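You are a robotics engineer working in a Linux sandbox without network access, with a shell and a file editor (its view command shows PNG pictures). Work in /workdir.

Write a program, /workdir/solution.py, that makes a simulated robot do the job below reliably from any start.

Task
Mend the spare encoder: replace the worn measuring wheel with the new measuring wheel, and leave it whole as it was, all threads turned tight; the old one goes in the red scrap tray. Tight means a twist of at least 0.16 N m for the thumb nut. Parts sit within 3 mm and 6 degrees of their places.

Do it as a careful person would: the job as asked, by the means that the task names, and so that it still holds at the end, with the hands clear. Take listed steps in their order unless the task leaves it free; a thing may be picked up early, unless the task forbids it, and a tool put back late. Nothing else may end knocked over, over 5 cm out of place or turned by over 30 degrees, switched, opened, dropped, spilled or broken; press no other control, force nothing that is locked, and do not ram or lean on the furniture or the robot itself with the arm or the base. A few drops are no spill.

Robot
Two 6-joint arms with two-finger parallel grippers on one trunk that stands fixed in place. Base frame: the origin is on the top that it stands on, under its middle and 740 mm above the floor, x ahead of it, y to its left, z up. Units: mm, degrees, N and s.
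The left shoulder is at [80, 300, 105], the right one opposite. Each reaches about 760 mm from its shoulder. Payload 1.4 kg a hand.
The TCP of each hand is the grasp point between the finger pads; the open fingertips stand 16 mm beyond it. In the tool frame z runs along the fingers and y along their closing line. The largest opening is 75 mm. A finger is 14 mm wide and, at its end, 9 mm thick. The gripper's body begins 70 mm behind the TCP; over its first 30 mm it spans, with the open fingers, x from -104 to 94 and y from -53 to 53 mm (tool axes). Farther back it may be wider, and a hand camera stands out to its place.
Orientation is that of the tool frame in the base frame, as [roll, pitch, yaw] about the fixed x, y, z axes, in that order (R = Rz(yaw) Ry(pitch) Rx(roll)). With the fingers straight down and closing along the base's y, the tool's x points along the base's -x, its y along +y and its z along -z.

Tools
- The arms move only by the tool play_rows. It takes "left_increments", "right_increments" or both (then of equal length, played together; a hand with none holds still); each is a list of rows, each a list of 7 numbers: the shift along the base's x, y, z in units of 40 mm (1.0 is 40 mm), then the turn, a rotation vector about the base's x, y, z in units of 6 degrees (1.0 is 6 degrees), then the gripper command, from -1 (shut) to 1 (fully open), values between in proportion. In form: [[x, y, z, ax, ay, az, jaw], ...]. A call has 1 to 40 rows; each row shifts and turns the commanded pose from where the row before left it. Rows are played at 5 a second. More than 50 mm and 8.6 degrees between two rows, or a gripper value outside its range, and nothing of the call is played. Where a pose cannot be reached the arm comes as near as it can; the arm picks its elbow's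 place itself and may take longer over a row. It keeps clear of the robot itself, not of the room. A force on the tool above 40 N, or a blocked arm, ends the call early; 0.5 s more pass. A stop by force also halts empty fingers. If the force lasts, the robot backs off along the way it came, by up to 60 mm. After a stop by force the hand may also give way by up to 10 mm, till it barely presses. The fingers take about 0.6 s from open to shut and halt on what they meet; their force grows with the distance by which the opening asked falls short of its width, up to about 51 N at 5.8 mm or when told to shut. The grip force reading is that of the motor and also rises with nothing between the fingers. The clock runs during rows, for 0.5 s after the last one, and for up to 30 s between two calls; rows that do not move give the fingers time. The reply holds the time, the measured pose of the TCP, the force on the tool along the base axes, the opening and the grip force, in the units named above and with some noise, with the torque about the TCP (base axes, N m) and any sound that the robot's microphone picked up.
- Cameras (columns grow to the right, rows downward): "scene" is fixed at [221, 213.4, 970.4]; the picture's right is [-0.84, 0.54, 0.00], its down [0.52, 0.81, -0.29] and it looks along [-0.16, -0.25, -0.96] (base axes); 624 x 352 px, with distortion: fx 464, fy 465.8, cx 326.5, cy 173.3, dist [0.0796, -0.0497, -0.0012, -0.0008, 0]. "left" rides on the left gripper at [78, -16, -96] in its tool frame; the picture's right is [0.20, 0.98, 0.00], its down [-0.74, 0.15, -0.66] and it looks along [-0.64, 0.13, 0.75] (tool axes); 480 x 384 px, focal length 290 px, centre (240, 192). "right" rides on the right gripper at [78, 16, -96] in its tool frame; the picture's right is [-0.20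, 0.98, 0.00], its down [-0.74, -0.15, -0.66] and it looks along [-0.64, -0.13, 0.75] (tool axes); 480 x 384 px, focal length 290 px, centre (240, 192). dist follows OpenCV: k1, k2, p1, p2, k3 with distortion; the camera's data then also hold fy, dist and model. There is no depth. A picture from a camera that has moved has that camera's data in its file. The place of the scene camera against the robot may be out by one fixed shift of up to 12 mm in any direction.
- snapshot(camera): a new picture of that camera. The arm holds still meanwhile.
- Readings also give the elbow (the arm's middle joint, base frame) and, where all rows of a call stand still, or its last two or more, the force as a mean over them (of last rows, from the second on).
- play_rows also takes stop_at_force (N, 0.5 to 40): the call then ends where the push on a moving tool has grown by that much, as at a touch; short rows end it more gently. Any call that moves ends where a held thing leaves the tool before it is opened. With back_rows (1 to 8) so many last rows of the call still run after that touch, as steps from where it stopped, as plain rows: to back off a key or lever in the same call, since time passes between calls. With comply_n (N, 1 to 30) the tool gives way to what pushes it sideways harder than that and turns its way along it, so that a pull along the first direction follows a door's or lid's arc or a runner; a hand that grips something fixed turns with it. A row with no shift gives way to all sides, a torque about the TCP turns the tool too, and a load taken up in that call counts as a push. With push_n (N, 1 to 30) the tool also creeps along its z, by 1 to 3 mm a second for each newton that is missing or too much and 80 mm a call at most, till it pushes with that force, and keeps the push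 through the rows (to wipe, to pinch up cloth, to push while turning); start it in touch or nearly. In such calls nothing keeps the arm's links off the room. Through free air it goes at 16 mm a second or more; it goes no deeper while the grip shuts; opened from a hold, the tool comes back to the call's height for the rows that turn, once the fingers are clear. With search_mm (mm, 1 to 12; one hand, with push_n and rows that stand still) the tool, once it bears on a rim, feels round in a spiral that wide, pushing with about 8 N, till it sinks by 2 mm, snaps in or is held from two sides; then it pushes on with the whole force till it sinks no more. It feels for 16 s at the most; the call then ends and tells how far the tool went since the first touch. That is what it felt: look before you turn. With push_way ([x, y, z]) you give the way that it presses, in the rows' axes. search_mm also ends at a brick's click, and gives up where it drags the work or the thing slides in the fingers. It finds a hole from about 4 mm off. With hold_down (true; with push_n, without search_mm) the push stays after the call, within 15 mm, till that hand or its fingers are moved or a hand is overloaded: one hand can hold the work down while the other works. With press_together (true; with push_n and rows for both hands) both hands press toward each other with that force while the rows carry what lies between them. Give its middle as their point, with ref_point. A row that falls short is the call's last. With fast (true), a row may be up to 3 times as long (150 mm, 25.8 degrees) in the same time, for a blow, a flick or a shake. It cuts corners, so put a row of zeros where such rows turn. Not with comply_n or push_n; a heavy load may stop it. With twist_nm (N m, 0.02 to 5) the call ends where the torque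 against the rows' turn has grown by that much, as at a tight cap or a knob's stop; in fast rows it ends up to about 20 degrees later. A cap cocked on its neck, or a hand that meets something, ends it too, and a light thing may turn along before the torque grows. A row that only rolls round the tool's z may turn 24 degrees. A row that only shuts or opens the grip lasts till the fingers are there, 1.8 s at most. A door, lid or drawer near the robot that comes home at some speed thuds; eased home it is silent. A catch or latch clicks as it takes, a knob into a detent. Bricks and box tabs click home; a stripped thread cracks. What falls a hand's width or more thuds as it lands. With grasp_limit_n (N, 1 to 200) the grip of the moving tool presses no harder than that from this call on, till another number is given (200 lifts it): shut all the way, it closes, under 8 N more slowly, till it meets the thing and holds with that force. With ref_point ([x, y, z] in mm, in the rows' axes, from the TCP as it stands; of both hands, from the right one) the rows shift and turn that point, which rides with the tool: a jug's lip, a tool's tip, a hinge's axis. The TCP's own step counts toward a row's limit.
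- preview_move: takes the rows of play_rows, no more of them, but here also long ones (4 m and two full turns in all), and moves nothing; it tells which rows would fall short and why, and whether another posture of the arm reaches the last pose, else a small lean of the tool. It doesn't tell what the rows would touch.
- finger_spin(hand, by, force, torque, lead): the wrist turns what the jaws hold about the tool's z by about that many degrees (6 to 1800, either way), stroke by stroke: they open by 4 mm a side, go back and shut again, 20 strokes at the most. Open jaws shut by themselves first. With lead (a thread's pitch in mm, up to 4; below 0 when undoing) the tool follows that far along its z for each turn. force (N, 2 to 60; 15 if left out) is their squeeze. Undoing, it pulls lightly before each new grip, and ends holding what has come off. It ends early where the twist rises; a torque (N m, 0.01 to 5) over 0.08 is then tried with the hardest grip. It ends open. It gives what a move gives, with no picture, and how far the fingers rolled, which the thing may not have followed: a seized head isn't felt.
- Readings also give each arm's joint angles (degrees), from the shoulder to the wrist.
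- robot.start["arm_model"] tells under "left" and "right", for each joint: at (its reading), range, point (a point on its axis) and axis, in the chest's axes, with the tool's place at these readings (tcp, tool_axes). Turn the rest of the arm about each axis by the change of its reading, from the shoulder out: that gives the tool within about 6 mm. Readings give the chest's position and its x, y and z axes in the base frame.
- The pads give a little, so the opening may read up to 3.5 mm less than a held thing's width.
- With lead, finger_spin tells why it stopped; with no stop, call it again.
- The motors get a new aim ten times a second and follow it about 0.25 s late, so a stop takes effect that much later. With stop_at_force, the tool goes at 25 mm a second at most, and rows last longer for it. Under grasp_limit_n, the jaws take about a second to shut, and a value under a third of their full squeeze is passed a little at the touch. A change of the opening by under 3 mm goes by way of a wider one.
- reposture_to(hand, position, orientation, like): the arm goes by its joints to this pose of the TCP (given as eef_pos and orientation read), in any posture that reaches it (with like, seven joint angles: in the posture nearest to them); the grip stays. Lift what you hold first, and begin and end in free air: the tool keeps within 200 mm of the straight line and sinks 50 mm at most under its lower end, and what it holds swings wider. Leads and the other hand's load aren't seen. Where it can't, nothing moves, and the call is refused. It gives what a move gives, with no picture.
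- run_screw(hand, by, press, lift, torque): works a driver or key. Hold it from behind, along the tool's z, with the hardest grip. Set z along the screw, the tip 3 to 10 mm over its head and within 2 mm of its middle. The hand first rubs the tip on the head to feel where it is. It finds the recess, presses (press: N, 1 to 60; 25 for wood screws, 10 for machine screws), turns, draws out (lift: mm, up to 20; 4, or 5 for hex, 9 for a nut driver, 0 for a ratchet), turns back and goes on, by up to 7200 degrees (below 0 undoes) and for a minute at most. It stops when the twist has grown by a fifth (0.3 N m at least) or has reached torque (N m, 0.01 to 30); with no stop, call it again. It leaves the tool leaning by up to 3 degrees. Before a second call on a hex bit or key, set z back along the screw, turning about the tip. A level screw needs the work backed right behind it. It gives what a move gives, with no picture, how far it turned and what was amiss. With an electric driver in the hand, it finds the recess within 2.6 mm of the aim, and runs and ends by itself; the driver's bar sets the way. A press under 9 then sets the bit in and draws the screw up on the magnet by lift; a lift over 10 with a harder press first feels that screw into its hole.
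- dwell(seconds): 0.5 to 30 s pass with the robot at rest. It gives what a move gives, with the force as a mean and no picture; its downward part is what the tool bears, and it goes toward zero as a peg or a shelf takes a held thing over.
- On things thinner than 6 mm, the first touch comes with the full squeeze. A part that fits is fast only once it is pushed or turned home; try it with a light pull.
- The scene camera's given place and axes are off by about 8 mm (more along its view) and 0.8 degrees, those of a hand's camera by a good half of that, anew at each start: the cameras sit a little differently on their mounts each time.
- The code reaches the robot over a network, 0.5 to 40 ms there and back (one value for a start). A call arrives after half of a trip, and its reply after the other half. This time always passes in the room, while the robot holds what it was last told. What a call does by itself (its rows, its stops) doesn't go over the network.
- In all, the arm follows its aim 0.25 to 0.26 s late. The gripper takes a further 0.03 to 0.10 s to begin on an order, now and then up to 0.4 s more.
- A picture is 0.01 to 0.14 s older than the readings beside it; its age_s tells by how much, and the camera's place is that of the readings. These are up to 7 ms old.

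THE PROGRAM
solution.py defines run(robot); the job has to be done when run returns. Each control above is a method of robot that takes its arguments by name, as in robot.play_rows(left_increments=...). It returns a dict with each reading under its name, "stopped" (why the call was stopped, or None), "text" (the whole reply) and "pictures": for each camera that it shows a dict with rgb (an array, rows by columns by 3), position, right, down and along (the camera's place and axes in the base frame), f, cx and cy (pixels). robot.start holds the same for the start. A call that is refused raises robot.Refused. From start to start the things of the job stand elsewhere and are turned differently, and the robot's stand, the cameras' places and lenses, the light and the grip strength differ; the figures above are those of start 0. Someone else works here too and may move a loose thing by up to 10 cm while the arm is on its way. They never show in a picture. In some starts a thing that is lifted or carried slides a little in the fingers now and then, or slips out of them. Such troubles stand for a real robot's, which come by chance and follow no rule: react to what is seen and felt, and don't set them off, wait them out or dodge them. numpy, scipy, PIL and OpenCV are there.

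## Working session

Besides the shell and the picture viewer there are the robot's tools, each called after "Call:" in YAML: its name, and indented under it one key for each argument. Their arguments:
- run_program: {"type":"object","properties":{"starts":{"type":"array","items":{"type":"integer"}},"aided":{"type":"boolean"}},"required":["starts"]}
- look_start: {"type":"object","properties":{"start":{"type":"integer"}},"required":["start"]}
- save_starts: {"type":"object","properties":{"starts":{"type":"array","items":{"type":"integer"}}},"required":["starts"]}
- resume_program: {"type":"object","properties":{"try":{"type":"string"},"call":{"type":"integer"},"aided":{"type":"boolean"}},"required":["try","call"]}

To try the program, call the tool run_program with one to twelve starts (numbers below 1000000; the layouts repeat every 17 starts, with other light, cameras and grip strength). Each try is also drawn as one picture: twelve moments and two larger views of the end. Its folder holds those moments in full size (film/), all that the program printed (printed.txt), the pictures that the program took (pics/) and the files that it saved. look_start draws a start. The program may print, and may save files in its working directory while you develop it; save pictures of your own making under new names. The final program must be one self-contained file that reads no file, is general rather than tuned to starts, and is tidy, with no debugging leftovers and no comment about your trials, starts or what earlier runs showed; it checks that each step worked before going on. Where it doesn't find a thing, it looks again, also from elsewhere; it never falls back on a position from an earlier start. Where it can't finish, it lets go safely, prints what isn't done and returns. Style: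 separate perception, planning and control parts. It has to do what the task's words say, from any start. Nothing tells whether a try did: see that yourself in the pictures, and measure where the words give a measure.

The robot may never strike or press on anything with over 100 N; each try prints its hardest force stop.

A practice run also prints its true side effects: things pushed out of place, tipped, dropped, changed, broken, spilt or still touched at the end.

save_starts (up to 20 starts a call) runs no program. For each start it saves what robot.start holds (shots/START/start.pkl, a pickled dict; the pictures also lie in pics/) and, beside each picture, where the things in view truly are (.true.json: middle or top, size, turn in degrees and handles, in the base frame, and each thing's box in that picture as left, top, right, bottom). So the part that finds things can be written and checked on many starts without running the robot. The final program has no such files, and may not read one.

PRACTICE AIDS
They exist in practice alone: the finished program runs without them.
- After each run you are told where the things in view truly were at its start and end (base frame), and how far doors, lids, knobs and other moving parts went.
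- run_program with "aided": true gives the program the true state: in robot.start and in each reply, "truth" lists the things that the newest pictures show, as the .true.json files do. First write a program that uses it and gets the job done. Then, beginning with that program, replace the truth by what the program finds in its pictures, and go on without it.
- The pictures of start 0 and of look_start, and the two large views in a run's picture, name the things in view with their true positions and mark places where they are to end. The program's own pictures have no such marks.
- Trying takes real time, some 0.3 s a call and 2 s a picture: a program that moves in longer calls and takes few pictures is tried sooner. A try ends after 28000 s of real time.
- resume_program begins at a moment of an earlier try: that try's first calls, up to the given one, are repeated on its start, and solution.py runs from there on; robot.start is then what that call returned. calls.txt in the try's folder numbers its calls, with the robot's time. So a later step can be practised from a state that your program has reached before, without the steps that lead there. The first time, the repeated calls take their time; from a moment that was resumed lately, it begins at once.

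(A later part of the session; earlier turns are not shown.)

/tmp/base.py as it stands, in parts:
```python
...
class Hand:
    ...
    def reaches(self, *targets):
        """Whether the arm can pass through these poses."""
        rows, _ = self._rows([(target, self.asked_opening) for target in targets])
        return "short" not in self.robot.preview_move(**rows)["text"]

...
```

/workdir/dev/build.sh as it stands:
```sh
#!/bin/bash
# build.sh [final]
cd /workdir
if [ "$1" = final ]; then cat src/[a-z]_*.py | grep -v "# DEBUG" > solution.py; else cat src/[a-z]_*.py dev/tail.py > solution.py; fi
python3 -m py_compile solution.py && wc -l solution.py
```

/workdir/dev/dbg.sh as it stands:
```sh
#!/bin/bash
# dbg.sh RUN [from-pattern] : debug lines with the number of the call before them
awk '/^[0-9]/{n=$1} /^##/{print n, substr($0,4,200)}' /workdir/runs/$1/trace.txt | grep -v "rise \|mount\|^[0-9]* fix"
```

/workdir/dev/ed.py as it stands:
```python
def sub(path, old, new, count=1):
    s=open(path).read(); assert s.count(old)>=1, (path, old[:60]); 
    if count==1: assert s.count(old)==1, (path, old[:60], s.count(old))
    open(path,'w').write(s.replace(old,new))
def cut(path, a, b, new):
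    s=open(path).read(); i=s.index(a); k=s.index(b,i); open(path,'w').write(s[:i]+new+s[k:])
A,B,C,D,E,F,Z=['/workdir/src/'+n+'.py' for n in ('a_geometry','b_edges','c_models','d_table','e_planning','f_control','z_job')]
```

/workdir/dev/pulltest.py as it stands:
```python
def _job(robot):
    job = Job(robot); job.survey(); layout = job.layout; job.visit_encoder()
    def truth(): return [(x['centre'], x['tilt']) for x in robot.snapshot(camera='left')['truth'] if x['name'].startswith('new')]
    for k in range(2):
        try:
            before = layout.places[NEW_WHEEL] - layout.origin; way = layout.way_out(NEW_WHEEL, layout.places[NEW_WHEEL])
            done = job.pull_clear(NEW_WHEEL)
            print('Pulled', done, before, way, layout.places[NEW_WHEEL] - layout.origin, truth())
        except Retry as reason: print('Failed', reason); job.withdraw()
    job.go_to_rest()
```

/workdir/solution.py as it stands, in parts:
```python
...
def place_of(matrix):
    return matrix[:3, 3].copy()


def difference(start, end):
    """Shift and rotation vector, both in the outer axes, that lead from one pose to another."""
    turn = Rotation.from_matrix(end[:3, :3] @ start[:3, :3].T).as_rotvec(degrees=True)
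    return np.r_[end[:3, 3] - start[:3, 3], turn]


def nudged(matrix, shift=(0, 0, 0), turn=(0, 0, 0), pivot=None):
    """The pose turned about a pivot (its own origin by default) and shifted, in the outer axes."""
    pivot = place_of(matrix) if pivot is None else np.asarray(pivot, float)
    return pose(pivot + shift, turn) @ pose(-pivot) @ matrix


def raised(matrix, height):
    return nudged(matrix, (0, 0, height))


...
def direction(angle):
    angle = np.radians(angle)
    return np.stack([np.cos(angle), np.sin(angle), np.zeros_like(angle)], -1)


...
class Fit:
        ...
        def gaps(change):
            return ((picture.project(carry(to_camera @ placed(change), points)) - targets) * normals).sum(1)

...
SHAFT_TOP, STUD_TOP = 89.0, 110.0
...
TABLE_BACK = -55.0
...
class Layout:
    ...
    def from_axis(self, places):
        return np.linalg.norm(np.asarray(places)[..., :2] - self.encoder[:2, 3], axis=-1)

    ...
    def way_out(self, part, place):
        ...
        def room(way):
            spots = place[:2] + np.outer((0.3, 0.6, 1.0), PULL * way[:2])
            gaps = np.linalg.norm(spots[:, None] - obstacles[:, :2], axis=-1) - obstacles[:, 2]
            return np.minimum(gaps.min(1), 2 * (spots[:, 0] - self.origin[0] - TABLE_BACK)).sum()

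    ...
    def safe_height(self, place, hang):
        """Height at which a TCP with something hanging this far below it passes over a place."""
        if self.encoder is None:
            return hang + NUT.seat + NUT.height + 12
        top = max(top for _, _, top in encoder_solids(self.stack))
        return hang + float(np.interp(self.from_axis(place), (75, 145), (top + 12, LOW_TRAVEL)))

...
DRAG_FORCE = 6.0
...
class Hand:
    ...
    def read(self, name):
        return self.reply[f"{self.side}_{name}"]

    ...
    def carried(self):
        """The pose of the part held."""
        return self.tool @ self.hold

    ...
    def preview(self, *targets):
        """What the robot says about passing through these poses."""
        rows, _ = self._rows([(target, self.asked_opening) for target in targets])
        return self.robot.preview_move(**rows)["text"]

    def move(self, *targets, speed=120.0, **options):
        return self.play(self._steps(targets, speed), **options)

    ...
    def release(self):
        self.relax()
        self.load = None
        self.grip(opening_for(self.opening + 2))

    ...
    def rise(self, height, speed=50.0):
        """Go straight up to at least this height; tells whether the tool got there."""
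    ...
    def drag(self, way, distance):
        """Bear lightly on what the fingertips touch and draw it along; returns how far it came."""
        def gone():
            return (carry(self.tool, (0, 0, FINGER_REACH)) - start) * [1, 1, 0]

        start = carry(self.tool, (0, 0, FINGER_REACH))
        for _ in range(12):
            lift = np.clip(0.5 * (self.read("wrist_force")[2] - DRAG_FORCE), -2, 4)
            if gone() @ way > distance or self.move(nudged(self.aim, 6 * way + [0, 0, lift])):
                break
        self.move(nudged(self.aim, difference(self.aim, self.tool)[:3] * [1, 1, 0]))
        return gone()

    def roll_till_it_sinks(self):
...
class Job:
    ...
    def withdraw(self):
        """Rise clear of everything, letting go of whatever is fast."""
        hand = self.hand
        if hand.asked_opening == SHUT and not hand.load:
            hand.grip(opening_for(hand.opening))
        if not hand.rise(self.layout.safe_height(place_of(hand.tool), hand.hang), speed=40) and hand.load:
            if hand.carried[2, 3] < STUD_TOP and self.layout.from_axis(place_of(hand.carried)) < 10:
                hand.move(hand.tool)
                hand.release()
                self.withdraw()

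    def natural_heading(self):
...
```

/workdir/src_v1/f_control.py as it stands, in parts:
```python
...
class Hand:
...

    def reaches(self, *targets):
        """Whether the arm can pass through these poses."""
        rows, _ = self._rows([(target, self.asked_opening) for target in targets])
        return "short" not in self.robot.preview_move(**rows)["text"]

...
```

View /workdir/runs/034_start313/film.png

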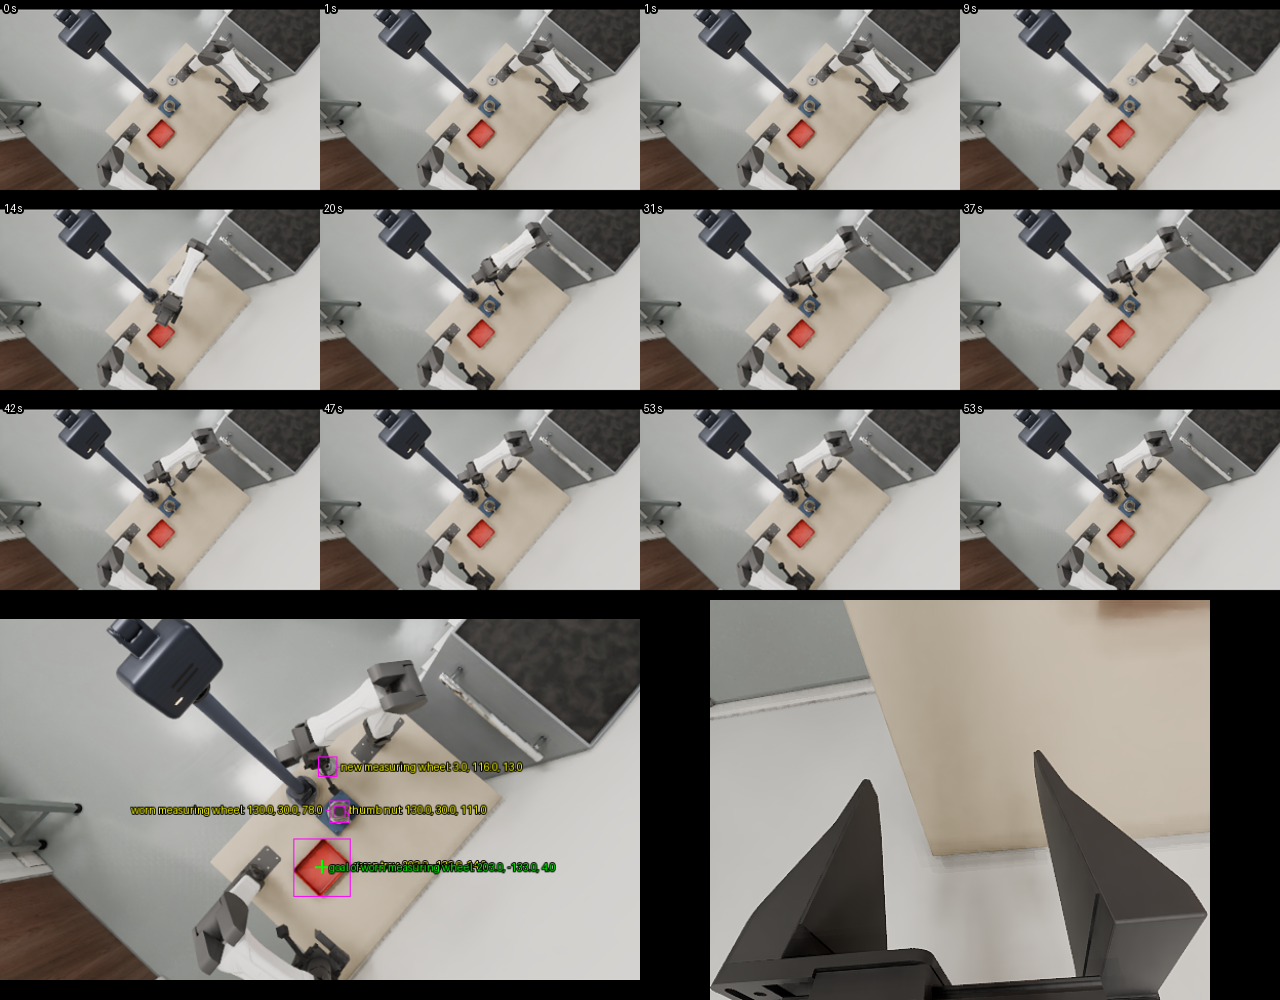

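```bash
cd /workdir; cat > /tmp/e.py <<'EOF'
exec(open('/workdir/dev/ed.py').read())
sub(F,'''            lift = np.clip(0.5 * (self.read("wrist_force")[2] - DRAG_FORCE), -2, 4)
            if gone() @ way > distance or self.move(nudged(self.aim, 6 * way + [0, 0, lift])):
                break
        self.move(nudged(self.aim, difference(self.aim, self.tool)[:3] * [1, 1, 0]))
        return gone()
''','''            lift, ahead = np.clip(0.5 * (self.read("wrist_force")[2] - DRAG_FORCE), -2, 4), nudged(self.aim, 12 * way)
            if gone() @ way > distance or not self.reaches(ahead, raised(ahead, 30)):
                break
            if self.move(nudged(self.aim, 6 * way + [0, 0, lift])):
                break
        self.move(nudged(self.aim, min(0, difference(self.aim, self.tool)[:3] @ way) * way))
        return gone()

    def sidestep(self):
        """Leave a spot from which the robot allows no way straight up."""
        for angle in range(0, 360, 45):
            beside = nudged(self.aim, 12 * direction(angle) + [0, 0, 8])
            if self.reaches(beside, raised(beside, 30)):
                self.move(beside, raised(beside, 30), speed=40)
                return
''')
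sub(F,'''    def move(self, *targets, speed=120.0, **options):''','''    def reaches(self, *targets):
        return "short" not in self.preview(*targets)

    def move(self, *targets, speed=120.0, **options):''')
sub(Z,'''        if not hand.rise(self.layout.safe_height(place_of(hand.tool), hand.hang), speed=40) and hand.load:
            if hand.carried[2, 3] < STUD_TOP and self.layout.from_axis(place_of(hand.carried)) < 10:
                hand.move(hand.tool)
                hand.release()
                self.withdraw()
''','''        if hand.rise(self.layout.safe_height(place_of(hand.tool), hand.hang), speed=40):
            return
        if self.layout.from_axis(place_of(hand.tool)) > 60:
            hand.sidestep()
        elif hand.load and hand.carried[2, 3] < STUD_TOP and self.layout.from_axis(place_of(hand.carried)) < 10:
            hand.move(hand.tool)
            hand.release()
            self.withdraw()
''')
sub(E,'''            return np.minimum(gaps.min(1), 2 * (spots[:, 0] - self.origin[0] - TABLE_BACK)).sum()''',
'''            return np.minimum(gaps.min(1), spots[:, 0] - self.origin[0] - TABLE_BACK).sum() + 15 * way[0]''')
EOF
python3 /tmp/e.py; dev/build.sh; (echo; cat dev/pulltest.py) >> solution.py
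```

```text
1960 solution.py
```

Call:
run_program:
  starts: [313,302,322]
  aided: true

```text
start 313: the program ran to its end; ended at 56 s after 133 calls; force stops 0; side effects: none; picture: runs/035_start313/film.png
truly, at the start (base frame, mm): new measuring wheel middle [32.0, 167.0, 12.0], turned -81.0 degrees; thumb nut middle [130.0, 30.0, 111.0], turned -90.0 degrees; worn measuring wheel middle [130.0, 30.0, 78.0], turned -90.0 degrees; red scrap tray top [203.0, -133.0, 4.0], turned -91.0 degrees; scrap tray middle [203.0, -133.0, 14.0], turned -91.0 degrees
truly, at the end (base frame, mm): new measuring wheel middle [37.0, 132.0, 12.0], turned -80.0 degrees; thumb nut middle [130.0, 30.0, 111.0], turned -90.0 degrees; worn measuring wheel middle [130.0, 30.0, 78.0], turned -90.0 degrees; red scrap tray top [203.0, -133.0, 4.0], turned -91.0 degrees; scrap tray middle [203.0, -133.0, 14.0], turned -91.0 degrees
Pulled True [ 31.9 167.    0. ] [ 0.3 -1.   0. ] [ 31.3 147.3   0. ] [([36.0, 154.0, 12.0], 0)]
Pulled True [ 31.3 147.3   0. ] [-0.3 -1.   0. ] [ 25.  127.2  -0.4] [([37.0, 132.0, 12.0], 0)]

start 302: the program ran to its end; ended at 60 s after 274 calls; force stops 0; side effects: none; picture: runs/035_start302/film.png
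truly, at the start (base frame, mm): new measuring wheel middle [14.0, 150.0, 12.0], turned -34.0 degrees; thumb nut middle [130.0, 30.0, 111.0], turned -90.0 degrees; worn measuring wheel middle [130.0, 30.0, 78.0], turned -90.0 degrees; red scrap tray top [229.0, -109.0, 4.0], turned -109.0 degrees; scrap tray middle [229.0, -109.0, 14.0], turned -109.0 degrees
truly, at the end (base frame, mm): new measuring wheel middle [26.0, 123.0, 12.0], turned -34.0 degrees; thumb nut middle [130.0, 30.0, 111.0], turned -90.0 degrees; worn measuring wheel middle [130.0, 30.0, 78.0], turned -90.0 degrees; red scrap tray top [229.0, -109.0, 4.0], turned -109.0 degrees; scrap tray middle [229.0, -109.0, 14.0], turned -109.0 degrees
Pulled True [ 15.4 149.6   0. ] [-0. -1.  0.] [ 12.2 110.7  -1.3] [([11.0, 116.0, 12.0], 0)]
Pulled True [ 12.2 110.7  -1.3] [0.7 0.7 0. ] [ 35.1 121.2   1.2] [([26.0, 123.0, 12.0], 0)]

start 322: the program ran to its end; ended at 53 s after 67 calls; force stops 0; side effects: none; picture: runs/035_start322/film.png
truly, at the start (base frame, mm): new measuring wheel middle [45.0, 153.0, 12.0], turned -36.0 degrees; thumb nut middle [130.0, 30.0, 111.0], turned -90.0 degrees; worn measuring wheel middle [130.0, 30.0, 78.0], turned -90.0 degrees; red scrap tray top [167.0, -160.0, 4.0], turned -97.0 degrees; scrap tray middle [167.0, -160.0, 14.0], turned -97.0 degrees
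truly, at the end (base frame, mm): new measuring wheel middle [54.0, 134.0, 12.0], turned -36.0 degrees; thumb nut middle [130.0, 30.0, 111.0], turned -90.0 degrees; worn measuring wheel middle [130.0, 30.0, 78.0], turned -90.0 degrees; red scrap tray top [167.0, -160.0, 4.0], turned -97.0 degrees; scrap tray middle [167.0, -160.0, 14.0], turned -97.0 degrees
Pulled True [ 46. 150.   0.] [-0.7 -0.7  0. ] [ 12.  120.1  -0. ] [([20.0, 121.0, 12.0], 0)]
Pulled True [ 12.  120.1  -0. ] [0.9 0.5 0. ] [ 47.3 133.1   0.1] [([54.0, 134.0, 12.0], 0)]
```

```bash
cd /workdir; rm -rf src_v6; cp -r src src_v6; dev/build.sh
```

```text
1960 solution.py
```

Call:
run_program:
  starts: [322,360,361,362,363,364,365,366,367,368,369,370]
  aided: true

```text
start 322: the program ran to its end; ended at 689 s after 387 calls; force stops 0; side effects: none; picture: runs/036_start322/film.png
truly, at the start (base frame, mm): new measuring wheel middle [45.0, 153.0, 12.0], turned -36.0 degrees; thumb nut middle [130.0, 30.0, 111.0], turned -90.0 degrees; worn measuring wheel middle [130.0, 30.0, 78.0], turned -90.0 degrees; red scrap tray top [167.0, -160.0, 4.0], turned -97.0 degrees; scrap tray middle [167.0, -160.0, 14.0], turned -97.0 degrees
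truly, at the end (base frame, mm): new measuring wheel middle [130.0, 30.0, 78.0], turned -89.0 degrees; clamp washer middle [131.0, 30.0, 95.0], turned -101.0 degrees; thumb nut middle [130.0, 30.0, 111.0], turned 30.0 degrees; worn measuring wheel middle [174.0, -171.0, 16.0], turned -140.0 degrees; red scrap tray top [167.0, -160.0, 4.0], turned -97.0 degrees; scrap tray middle [167.0, -160.0, 14.0], turned -97.0 degrees
Done: the new wheel is on, the thumb nut is tight and the worn wheel is in the tray.

start 360: the program ran to its end; ended at 712 s after 393 calls; force stops 0; side effects: none; picture: runs/036_start360/film.png
truly, at the start (base frame, mm): new measuring wheel middle [-1.0, 140.0, 12.0], turned -55.0 degrees; thumb nut middle [130.0, 30.0, 111.0], turned -90.0 degrees; worn measuring wheel middle [130.0, 30.0, 78.0], turned -90.0 degrees; red scrap tray top [108.0, -138.0, 4.0], turned -98.0 degrees; scrap tray middle [108.0, -138.0, 14.0], turned -98.0 degrees
truly, at the end (base frame, mm): new measuring wheel middle [130.0, 30.0, 78.0], turned 88.0 degrees; clamp washer middle [129.0, 30.0, 95.0], turned -96.0 degrees; thumb nut middle [130.0, 30.0, 111.0], turned 30.0 degrees; worn measuring wheel middle [112.0, -140.0, 16.0], turned -122.0 degrees; red scrap tray top [108.0, -138.0, 4.0], turned -98.0 degrees; scrap tray middle [108.0, -138.0, 14.0], turned -98.0 degrees
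Done: the new wheel is on, the thumb nut is tight and the worn wheel is in the tray.

start 361: the program ran to its end; ended at 635 s after 397 calls; force stops 0; side effects: none; picture: runs/036_start361/film.png
truly, at the start (base frame, mm): new measuring wheel middle [203.0, 171.0, 12.0], turned -40.0 degrees; thumb nut middle [130.0, 30.0, 111.0], turned -90.0 degrees; worn measuring wheel middle [130.0, 30.0, 78.0], turned -90.0 degrees; red scrap tray top [207.0, -195.0, 4.0], turned -101.0 degrees; scrap tray middle [207.0, -195.0, 14.0], turned -101.0 degrees
truly, at the end (base frame, mm): new measuring wheel middle [130.0, 30.0, 78.0], turned -30.0 degrees; clamp washer middle [130.0, 30.0, 95.0], turned -99.0 degrees; thumb nut middle [130.0, 30.0, 111.0], turned 10.0 degrees; worn measuring wheel middle [215.0, -201.0, 16.0], turned -149.0 degrees; red scrap tray top [207.0, -195.0, 4.0], turned -101.0 degrees; scrap tray middle [207.0, -195.0, 14.0], turned -101.0 degrees
Done: the new wheel is on, the thumb nut is tight and the worn wheel is in the tray.

start 362: the program ran to its end; ended at 733 s after 404 calls; force stops 0; side effects: none; picture: runs/036_start362/film.png
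truly, at the start (base frame, mm): new measuring wheel middle [142.0, 167.0, 12.0], turned -43.0 degrees; thumb nut middle [130.0, 30.0, 111.0], turned -90.0 degrees; worn measuring wheel middle [130.0, 30.0, 78.0], turned -90.0 degrees; red scrap tray top [239.0, -124.0, 4.0], turned -70.0 degrees; scrap tray middle [239.0, -124.0, 14.0], turned -70.0 degrees
truly, at the end (base frame, mm): new measuring wheel middle [130.0, 30.0, 78.0], turned -90.0 degrees; clamp washer middle [130.0, 30.0, 95.0], turned -96.0 degrees; thumb nut middle [130.0, 30.0, 111.0], turned 53.0 degrees; worn measuring wheel middle [243.0, -123.0, 16.0], turned -106.0 degrees; red scrap tray top [239.0, -124.0, 4.0], turned -70.0 degrees; scrap tray middle [239.0, -124.0, 14.0], turned -70.0 degrees
Setback: the thumb nut is not where it was.
Done: the new wheel is on, the thumb nut is tight and the worn wheel is in the tray.

start 363: the program ran to its end; ended at 746 s after 425 calls; force stops 0; side effects: none; picture: runs/036_start363/film.png
truly, at the start (base frame, mm): new measuring wheel middle [122.0, 191.0, 12.0], turned -83.0 degrees; thumb nut middle [130.0, 30.0, 111.0], turned -90.0 degrees; worn measuring wheel middle [130.0, 30.0, 78.0], turned -90.0 degrees; red scrap tray top [222.0, -146.0, 4.0], turned -88.0 degrees; scrap tray middle [222.0, -146.0, 14.0], turned -88.0 degrees
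truly, at the end (base frame, mm): new measuring wheel middle [130.0, 30.0, 78.0], turned -152.0 degrees; clamp washer middle [130.0, 30.0, 95.0], turned -98.0 degrees; thumb nut middle [130.0, 30.0, 111.0], turned 28.0 degrees; worn measuring wheel middle [225.0, -148.0, 16.0], turned -107.0 degrees; red scrap tray top [222.0, -146.0, 4.0], turned -88.0 degrees; scrap tray middle [222.0, -146.0, 14.0], turned -88.0 degrees
Done: the new wheel is on, the thumb nut is tight and the worn wheel is in the tray.

start 364: the program ran to its end; ended at 716 s after 434 calls; force stops 0; side effects: none; picture: runs/036_start364/film.png
truly, at the start (base frame, mm): new measuring wheel middle [32.0, 167.0, 12.0], turned -81.0 degrees; clamp washer middle [130.0, 30.0, 95.0], turned -90.0 degrees; thumb nut middle [130.0, 30.0, 111.0], turned -90.0 degrees; worn measuring wheel middle [130.0, 30.0, 78.0], turned -90.0 degrees; red scrap tray top [203.0, -133.0, 4.0], turned -91.0 degrees; scrap tray middle [203.0, -133.0, 14.0], turned -91.0 degrees
truly, at the end (base frame, mm): new measuring wheel middle [130.0, 30.0, 78.0], turned 91.0 degrees; clamp washer middle [130.0, 30.0, 95.0], turned -99.0 degrees; thumb nut middle [130.0, 30.0, 111.0], turned 23.0 degrees; worn measuring wheel middle [209.0, -130.0, 16.0], turned -99.0 degrees; red scrap tray top [203.0, -133.0, 4.0], turned -91.0 degrees; scrap tray middle [203.0, -133.0, 14.0], turned -91.0 degrees
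Setback: the new wheel has slid in the fingers.
Done: the new wheel is on, the thumb nut is tight and the worn wheel is in the tray.

start 365: the program ran to its end; ended at 761 s after 457 calls; force stops 0; side effects: none; picture: runs/036_start365/film.png
truly, at the start (base frame, mm): new measuring wheel middle [25.0, 147.0, 12.0], turned -57.0 degrees; clamp washer middle [130.0, 30.0, 95.0], turned -90.0 degrees; thumb nut middle [130.0, 30.0, 111.0], turned -90.0 degrees; worn measuring wheel middle [130.0, 30.0, 78.0], turned -90.0 degrees; red scrap tray top [245.0, -125.0, 4.0], turned -105.0 degrees; scrap tray middle [245.0, -125.0, 14.0], turned -105.0 degrees
truly, at the end (base frame, mm): new measuring wheel middle [130.0, 30.0, 78.0], turned 91.0 degrees; clamp washer middle [129.0, 30.0, 95.0], turned -95.0 degrees; thumb nut middle [130.0, 30.0, 111.0], turned 11.0 degrees; worn measuring wheel middle [245.0, -130.0, 16.0], turned -107.0 degrees; red scrap tray top [245.0, -125.0, 4.0], turned -105.0 degrees; scrap tray middle [245.0, -125.0, 14.0], turned -105.0 degrees
Setback: the new wheel slipped out of the fingers.
Done: the new wheel is on, the thumb nut is tight and the worn wheel is in the tray.

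start 366: the program ran to its end; ended at 664 s after 392 calls; force stops 0; side effects: none; picture: runs/036_start366/film.png
truly, at the start (base frame, mm): new measuring wheel middle [191.0, 211.0, 12.0], turned -37.0 degrees; thumb nut middle [130.0, 30.0, 111.0], turned -90.0 degrees; worn measuring wheel middle [130.0, 30.0, 78.0], turned -90.0 degrees; red scrap tray top [222.0, -174.0, 4.0], turned -104.0 degrees; scrap tray middle [222.0, -174.0, 14.0], turned -104.0 degrees
truly, at the end (base frame, mm): new measuring wheel middle [130.0, 30.0, 78.0], turned 29.0 degrees; clamp washer middle [130.0, 31.0, 95.0], turned -97.0 degrees; thumb nut middle [130.0, 30.0, 111.0], turned 27.0 degrees; worn measuring wheel middle [224.0, -176.0, 16.0], turned -112.0 degrees; red scrap tray top [222.0, -174.0, 4.0], turned -104.0 degrees; scrap tray middle [222.0, -174.0, 14.0], turned -104.0 degrees
Done: the new wheel is on, the thumb nut is tight and the worn wheel is in the tray.

start 367: the program ran to its end; ended at 641 s after 391 calls; force stops 0; side effects: none; picture: runs/036_start367/film.png
truly, at the start (base frame, mm): new measuring wheel middle [165.0, 234.0, 12.0], turned -79.0 degrees; thumb nut middle [130.0, 30.0, 111.0], turned -90.0 degrees; worn measuring wheel middle [130.0, 30.0, 78.0], turned -90.0 degrees; red scrap tray top [239.0, -118.0, 4.0], turned -91.0 degrees; scrap tray middle [239.0, -118.0, 14.0], turned -91.0 degrees
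truly, at the end (base frame, mm): new measuring wheel middle [130.0, 30.0, 78.0], turned -29.0 degrees; clamp washer middle [130.0, 30.0, 95.0], turned -96.0 degrees; thumb nut middle [130.0, 30.0, 111.0], turned 9.0 degrees; worn measuring wheel middle [238.0, -120.0, 16.0], turned -105.0 degrees; red scrap tray top [239.0, -118.0, 4.0], turned -91.0 degrees; scrap tray middle [239.0, -118.0, 14.0], turned -91.0 degrees
Done: the new wheel is on, the thumb nut is tight and the worn wheel is in the tray.

start 368: the program ran to its end; ended at 661 s after 387 calls; force stops 0; side effects: none; picture: runs/036_start368/film.png
truly, at the start (base frame, mm): new measuring wheel middle [217.0, 192.0, 12.0], turned -105.0 degrees; thumb nut middle [130.0, 30.0, 111.0], turned -90.0 degrees; worn measuring wheel middle [130.0, 30.0, 78.0], turned -90.0 degrees; red scrap tray top [222.0, -135.0, 4.0], turned -84.0 degrees; scrap tray middle [222.0, -135.0, 14.0], turned -84.0 degrees
truly, at the end (base frame, mm): new measuring wheel middle [130.0, 30.0, 78.0], turned -89.0 degrees; clamp washer middle [129.0, 30.0, 95.0], turned -97.0 degrees; thumb nut middle [130.0, 30.0, 111.0], turned 28.0 degrees; worn measuring wheel middle [220.0, -138.0, 16.0], turned -104.0 degrees; red scrap tray top [222.0, -135.0, 4.0], turned -84.0 degrees; scrap tray middle [222.0, -135.0, 14.0], turned -84.0 degrees
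Done: the new wheel is on, the thumb nut is tight and the worn wheel is in the tray.

start 369: the program ran to its end; ended at 705 s after 423 calls; force stops 0; side effects: none; picture: runs/036_start369/film.png
truly, at the start (base frame, mm): new measuring wheel middle [38.0, 120.0, 12.0], turned -104.0 degrees; thumb nut middle [130.0, 30.0, 111.0], turned -90.0 degrees; worn measuring wheel middle [130.0, 30.0, 78.0], turned -90.0 degrees; red scrap tray top [198.0, -120.0, 4.0], turned -71.0 degrees; scrap tray middle [198.0, -120.0, 14.0], turned -71.0 degrees
truly, at the end (base frame, mm): new measuring wheel middle [130.0, 30.0, 78.0], turned 30.0 degrees; clamp washer middle [130.0, 30.0, 95.0], turned -99.0 degrees; thumb nut middle [130.0, 30.0, 111.0], turned 24.0 degrees; worn measuring wheel middle [202.0, -120.0, 16.0], turned -99.0 degrees; red scrap tray top [198.0, -120.0, 4.0], turned -71.0 degrees; scrap tray middle [198.0, -120.0, 14.0], turned -71.0 degrees
Done: the new wheel is on, the thumb nut is tight and the worn wheel is in the tray.

start 370: the program ran to its end; ended at 708 s after 418 calls; force stops 0; side effects: none; picture: runs/036_start370/film.png
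truly, at the start (base frame, mm): new measuring wheel middle [14.0, 150.0, 12.0], turned -34.0 degrees; thumb nut middle [130.0, 30.0, 111.0], turned -90.0 degrees; worn measuring wheel middle [130.0, 30.0, 78.0], turned -90.0 degrees; red scrap tray top [229.0, -109.0, 4.0], turned -109.0 degrees; scrap tray middle [229.0, -109.0, 14.0], turned -109.0 degrees
truly, at the end (base frame, mm): new measuring wheel middle [130.0, 30.0, 78.0], turned 29.0 degrees; clamp washer middle [129.0, 30.0, 95.0], turned -100.0 degrees; thumb nut middle [130.0, 30.0, 111.0], turned 24.0 degrees; worn measuring wheel middle [231.0, -108.0, 16.0], turned -99.0 degrees; red scrap tray top [229.0, -109.0, 4.0], turned -109.0 degrees; scrap tray middle [229.0, -109.0, 14.0], turned -109.0 degrees
Done: the new wheel is on, the thumb nut is tight and the worn wheel is in the tray.
```

```bash
cd /workdir; for d in runs/036_start*; do echo "== $d"; grep -v preview $d/trace.txt | grep -o " g[0-9.-]* .*" | sed 's/^ g[0-9.-]* //' | sed 's/[0-9.]\+/N/g' | cut -c1-150 | sort | uniq -c | sort -rn | grep -v '^ *[0-9]* *$' ; done 2>&1 | head -120
```

```text
== runs/036_start322
      2 stopped in row N (left hand): the torque grew by the amount asked; the commanded pose is now the measured one
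== runs/036_start360
      2 stopped in row N (left hand): the torque grew by the amount asked; the commanded pose is now the measured one
== runs/036_start361
      2 stopped in row N (left hand): the torque grew by the amount asked; the commanded pose is now the measured one
== runs/036_start362
      2 stopped in row N (left hand): the torque grew by the amount asked; the commanded pose is now the measured one
== runs/036_start363
      2 stopped in row N (left hand): the torque grew by the amount asked; the commanded pose is now the measured one
== runs/036_start364
      2 stopped in row N (left hand): the torque grew by the amount asked; the commanded pose is now the measured one
== runs/036_start365
      2 stopped in row N (left hand): the torque grew by the amount asked; the commanded pose is now the measured one
      1 stopped in row N (left hand): the held thing left the tool; the commanded pose is now the measured one
== runs/036_start366
      2 stopped in row N (left hand): the torque grew by the amount asked; the commanded pose is now the measured one
== runs/036_start367
      2 stopped in row N (left hand): the torque grew by the amount asked; the commanded pose is now the measured one
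== runs/036_start368
      2 stopped in row N (left hand): the torque grew by the amount asked; the commanded pose is now the measured one
== runs/036_start369
      2 stopped in row N (left hand): the torque grew by the amount asked; the commanded pose is now the measured one
== runs/036_start370
      2 stopped in row N (left hand): the torque grew by the amount asked; the commanded pose is now the measured one
```

```bash
cd /workdir; for d in runs/036_start*; do echo "== $d $(grep -h '## final' $d/trace.txt | cut -c1-160 | tr '\n' ' ')"; done; dev/dbg.sh 036_start322 | head -70
```

```text
== runs/036_start322 ## final 17 stopped in row 12 (left hand): the torque grew by the amount asked; the commanded pose is now the measured one 17.58160639538525 
== runs/036_start360 ## final 17 stopped in row 13 (left hand): the torque grew by the amount asked; the commanded pose is now the measured one 18.595848300721016 
== runs/036_start361 ## final 17 stopped in row 10 (left hand): the torque grew by the amount asked; the commanded pose is now the measured one 11.189704182985537 
== runs/036_start362 ## final 17 stopped in row 10 (left hand): the torque grew by the amount asked; the commanded pose is now the measured one 13.088107156615692 
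== runs/036_start363 ## final 16 stopped in row 11 (left hand): the torque grew by the amount asked; the commanded pose is now the measured one 14.718129484048319 
== runs/036_start364 ## final 17 stopped in row 11 (left hand): the torque grew by the amount asked; the commanded pose is now the measured one 14.06954107102429 
== runs/036_start365 ## final 17 stopped in row 10 (left hand): the torque grew by the amount asked; the commanded pose is now the measured one 12.302517498875659 
== runs/036_start366 ## final 17 stopped in row 14 (left hand): the torque grew by the amount asked; the commanded pose is now the measured one 22.10015595316547 
== runs/036_start367 ## final 17 stopped in row 10 (left hand): the torque grew by the amount asked; the commanded pose is now the measured one 12.597961529607446 
== runs/036_start368 ## final 17 stopped in row 13 (left hand): the torque grew by the amount asked; the commanded pose is now the measured one 20.00550438851988 
== runs/036_start369 ## final 17 stopped in row 10 (left hand): the torque grew by the amount asked; the commanded pose is now the measured one 12.897992222020633 
== runs/036_start370 ## final 16 stopped in row 15 (left hand): the torque grew by the amount asked; the commanded pose is now the measured one 24.524526590796185 
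 robot 1.66
2 encoder [137.  39.   0.] [ 7. 10.  0.]
2 spot scrap tray [ 165.2 -148.2    0. ] 0.81
2 spot new wheel [ 53. 160.   0.] 0.93
13 miss [-0.4  0.3  0.7 -0.4  0.2  0.1] 0.0
108 hover left [212. 156.  22.] heading 0 lean 0 rank 0
116 set down [212.2 155.7  -4.2] 0
132 miss [-0.3  0.   0.2 -0.1 -0.1 -0. ] 0.0
136 hover left [270.1  87.8  16.8] heading 0 lean 0 rank 0
145 set down [270.2  87.8  -2.4] 0
169 miss [-0.1 -0.1  0.2 -0.   0.1 -0.1] 0.0
172 hover right [ 164.1 -148.4   33.5] heading -45 lean 8 rank 0
174 held worn wheel 1.0 33 [ 2.6  0.  29.2] [-7.9 -0.1]
174 bore in hand 1.6 18.3
174 spot scrap tray [ 174.9 -154.9    0. ] 0.79
186 set down [ 175.2 -154.2   -1.4] 0
195 table worn wheel [ 173.5 -158.1   -1. ] 1 53 1.0 48
195 spot scrap tray [ 178.1 -147.8    0. ] 0.53
198 hover left [ 52.1 161.1  29.9] heading 45 lean 8 rank 0
200 table new wheel [ 49.6 158.9   1.1] 0 175 0.98 84
201 hover left [ 48.2 159.   31.2] heading 90 lean 8 rank 0
205 table new wheel [ 49.7 158.    1.2] 1 167 0.95 80
208 miss [-0.   0.2 -0.2 -0.2  0.3  0.2] 0.0
211 held new wheel 0.94 66 [ 2.6 -0.1 29.3] [-7.   0.2]
211 bore in hand -0.5 21.7
214 held new wheel 0.89 62 [ 2.6 -0.1 29.3] [-7.2  0.4]
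214 bore in hand 0.5 23.1
217 held new wheel 0.87 62 [ 2.6 -0.1 29.3] [-7.2  0.5]
217 bore in hand 0.6 23.1
217 miss [-0.1  0.8  0.4 -0.5 -0.4  0.1]
232 gap -0.3 [ 0.5 -0.  49.3  0.7  0.   0.2]
238 spindle new wheel [ 0.  -0.1 -0.1  0.1 -0.1  0. ] 0.95 80
239 hover left [270.2  87.8  17.3] heading 0 lean 0 rank 0
241 table washer [271.   92.8  -4.7] 1 24 0.94 45
242 hover left [270.9  92.8  12.8] heading 0 lean 0 rank 0
247 table washer [270.5  92.2  -4.2] 0 -178 0.96 46
254 miss [-0.  -0.1  1.9 -0.1 -0.   0.1] 7.7
264 held washer 0.97 29 [-0.8  0.1 17.8] [ 0.4 -0.4]
267 held washer 0.93 28 [-1.2  0.1 18.1] [ 1.5 -0.6]
271 held washer 1.0 30 [-0.9 -0.1 17.9] [0.6 0.1]
272 miss [ 1.   0.   2.1  0.2 -0.6  0. ]
281 gap -0.3 [-0.6  0.2 25.3  0.5  0.  -0.1]
287 spindle washer [ 0.2  0.2 -0.1 -0.1 -0.   0. ] 0.88 42
288 hover left [212.2 155.7  22. ] heading 0 lean 0 rank 0
290 table thumb nut [208.7 160.9  -2.7] 1 -128 0.94 45
291 hover left [208.8 161.   19.4] heading 0 lean 0 rank 0
296 table thumb nut [208.5 160.5  -2.5] 1 -174 0.94 45
300 miss [-0.3 -0.3  0.2  0.3  0.   0.1] 0.0
303 held thumb nut 1.0 32 [-0.7 -0.  22.2] [ 0.6 -0.3]
306 held thumb nut 0.97 31 [-0.5 -0.  22.2] [-0.9 -0.3]
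310 held thumb nut 0.81 26 [-1.2  0.1 22.8] [-0.6 -0.4]
310 miss [ 0.8 -0.6  0.7 -0.3 -0.1 -0. ]
315 nut at [ -0.4  -0.4 108.2]
316 nut at [ -2.4   0.4 108. ]
385 spindle thumb nut [-0.3 -0.3  0.   0.1 -0.1  0. ] 0.85 41
387 Done: the new wheel is on, the thumb nut is tight and the worn wheel is in the tray.
387 real time 623
```

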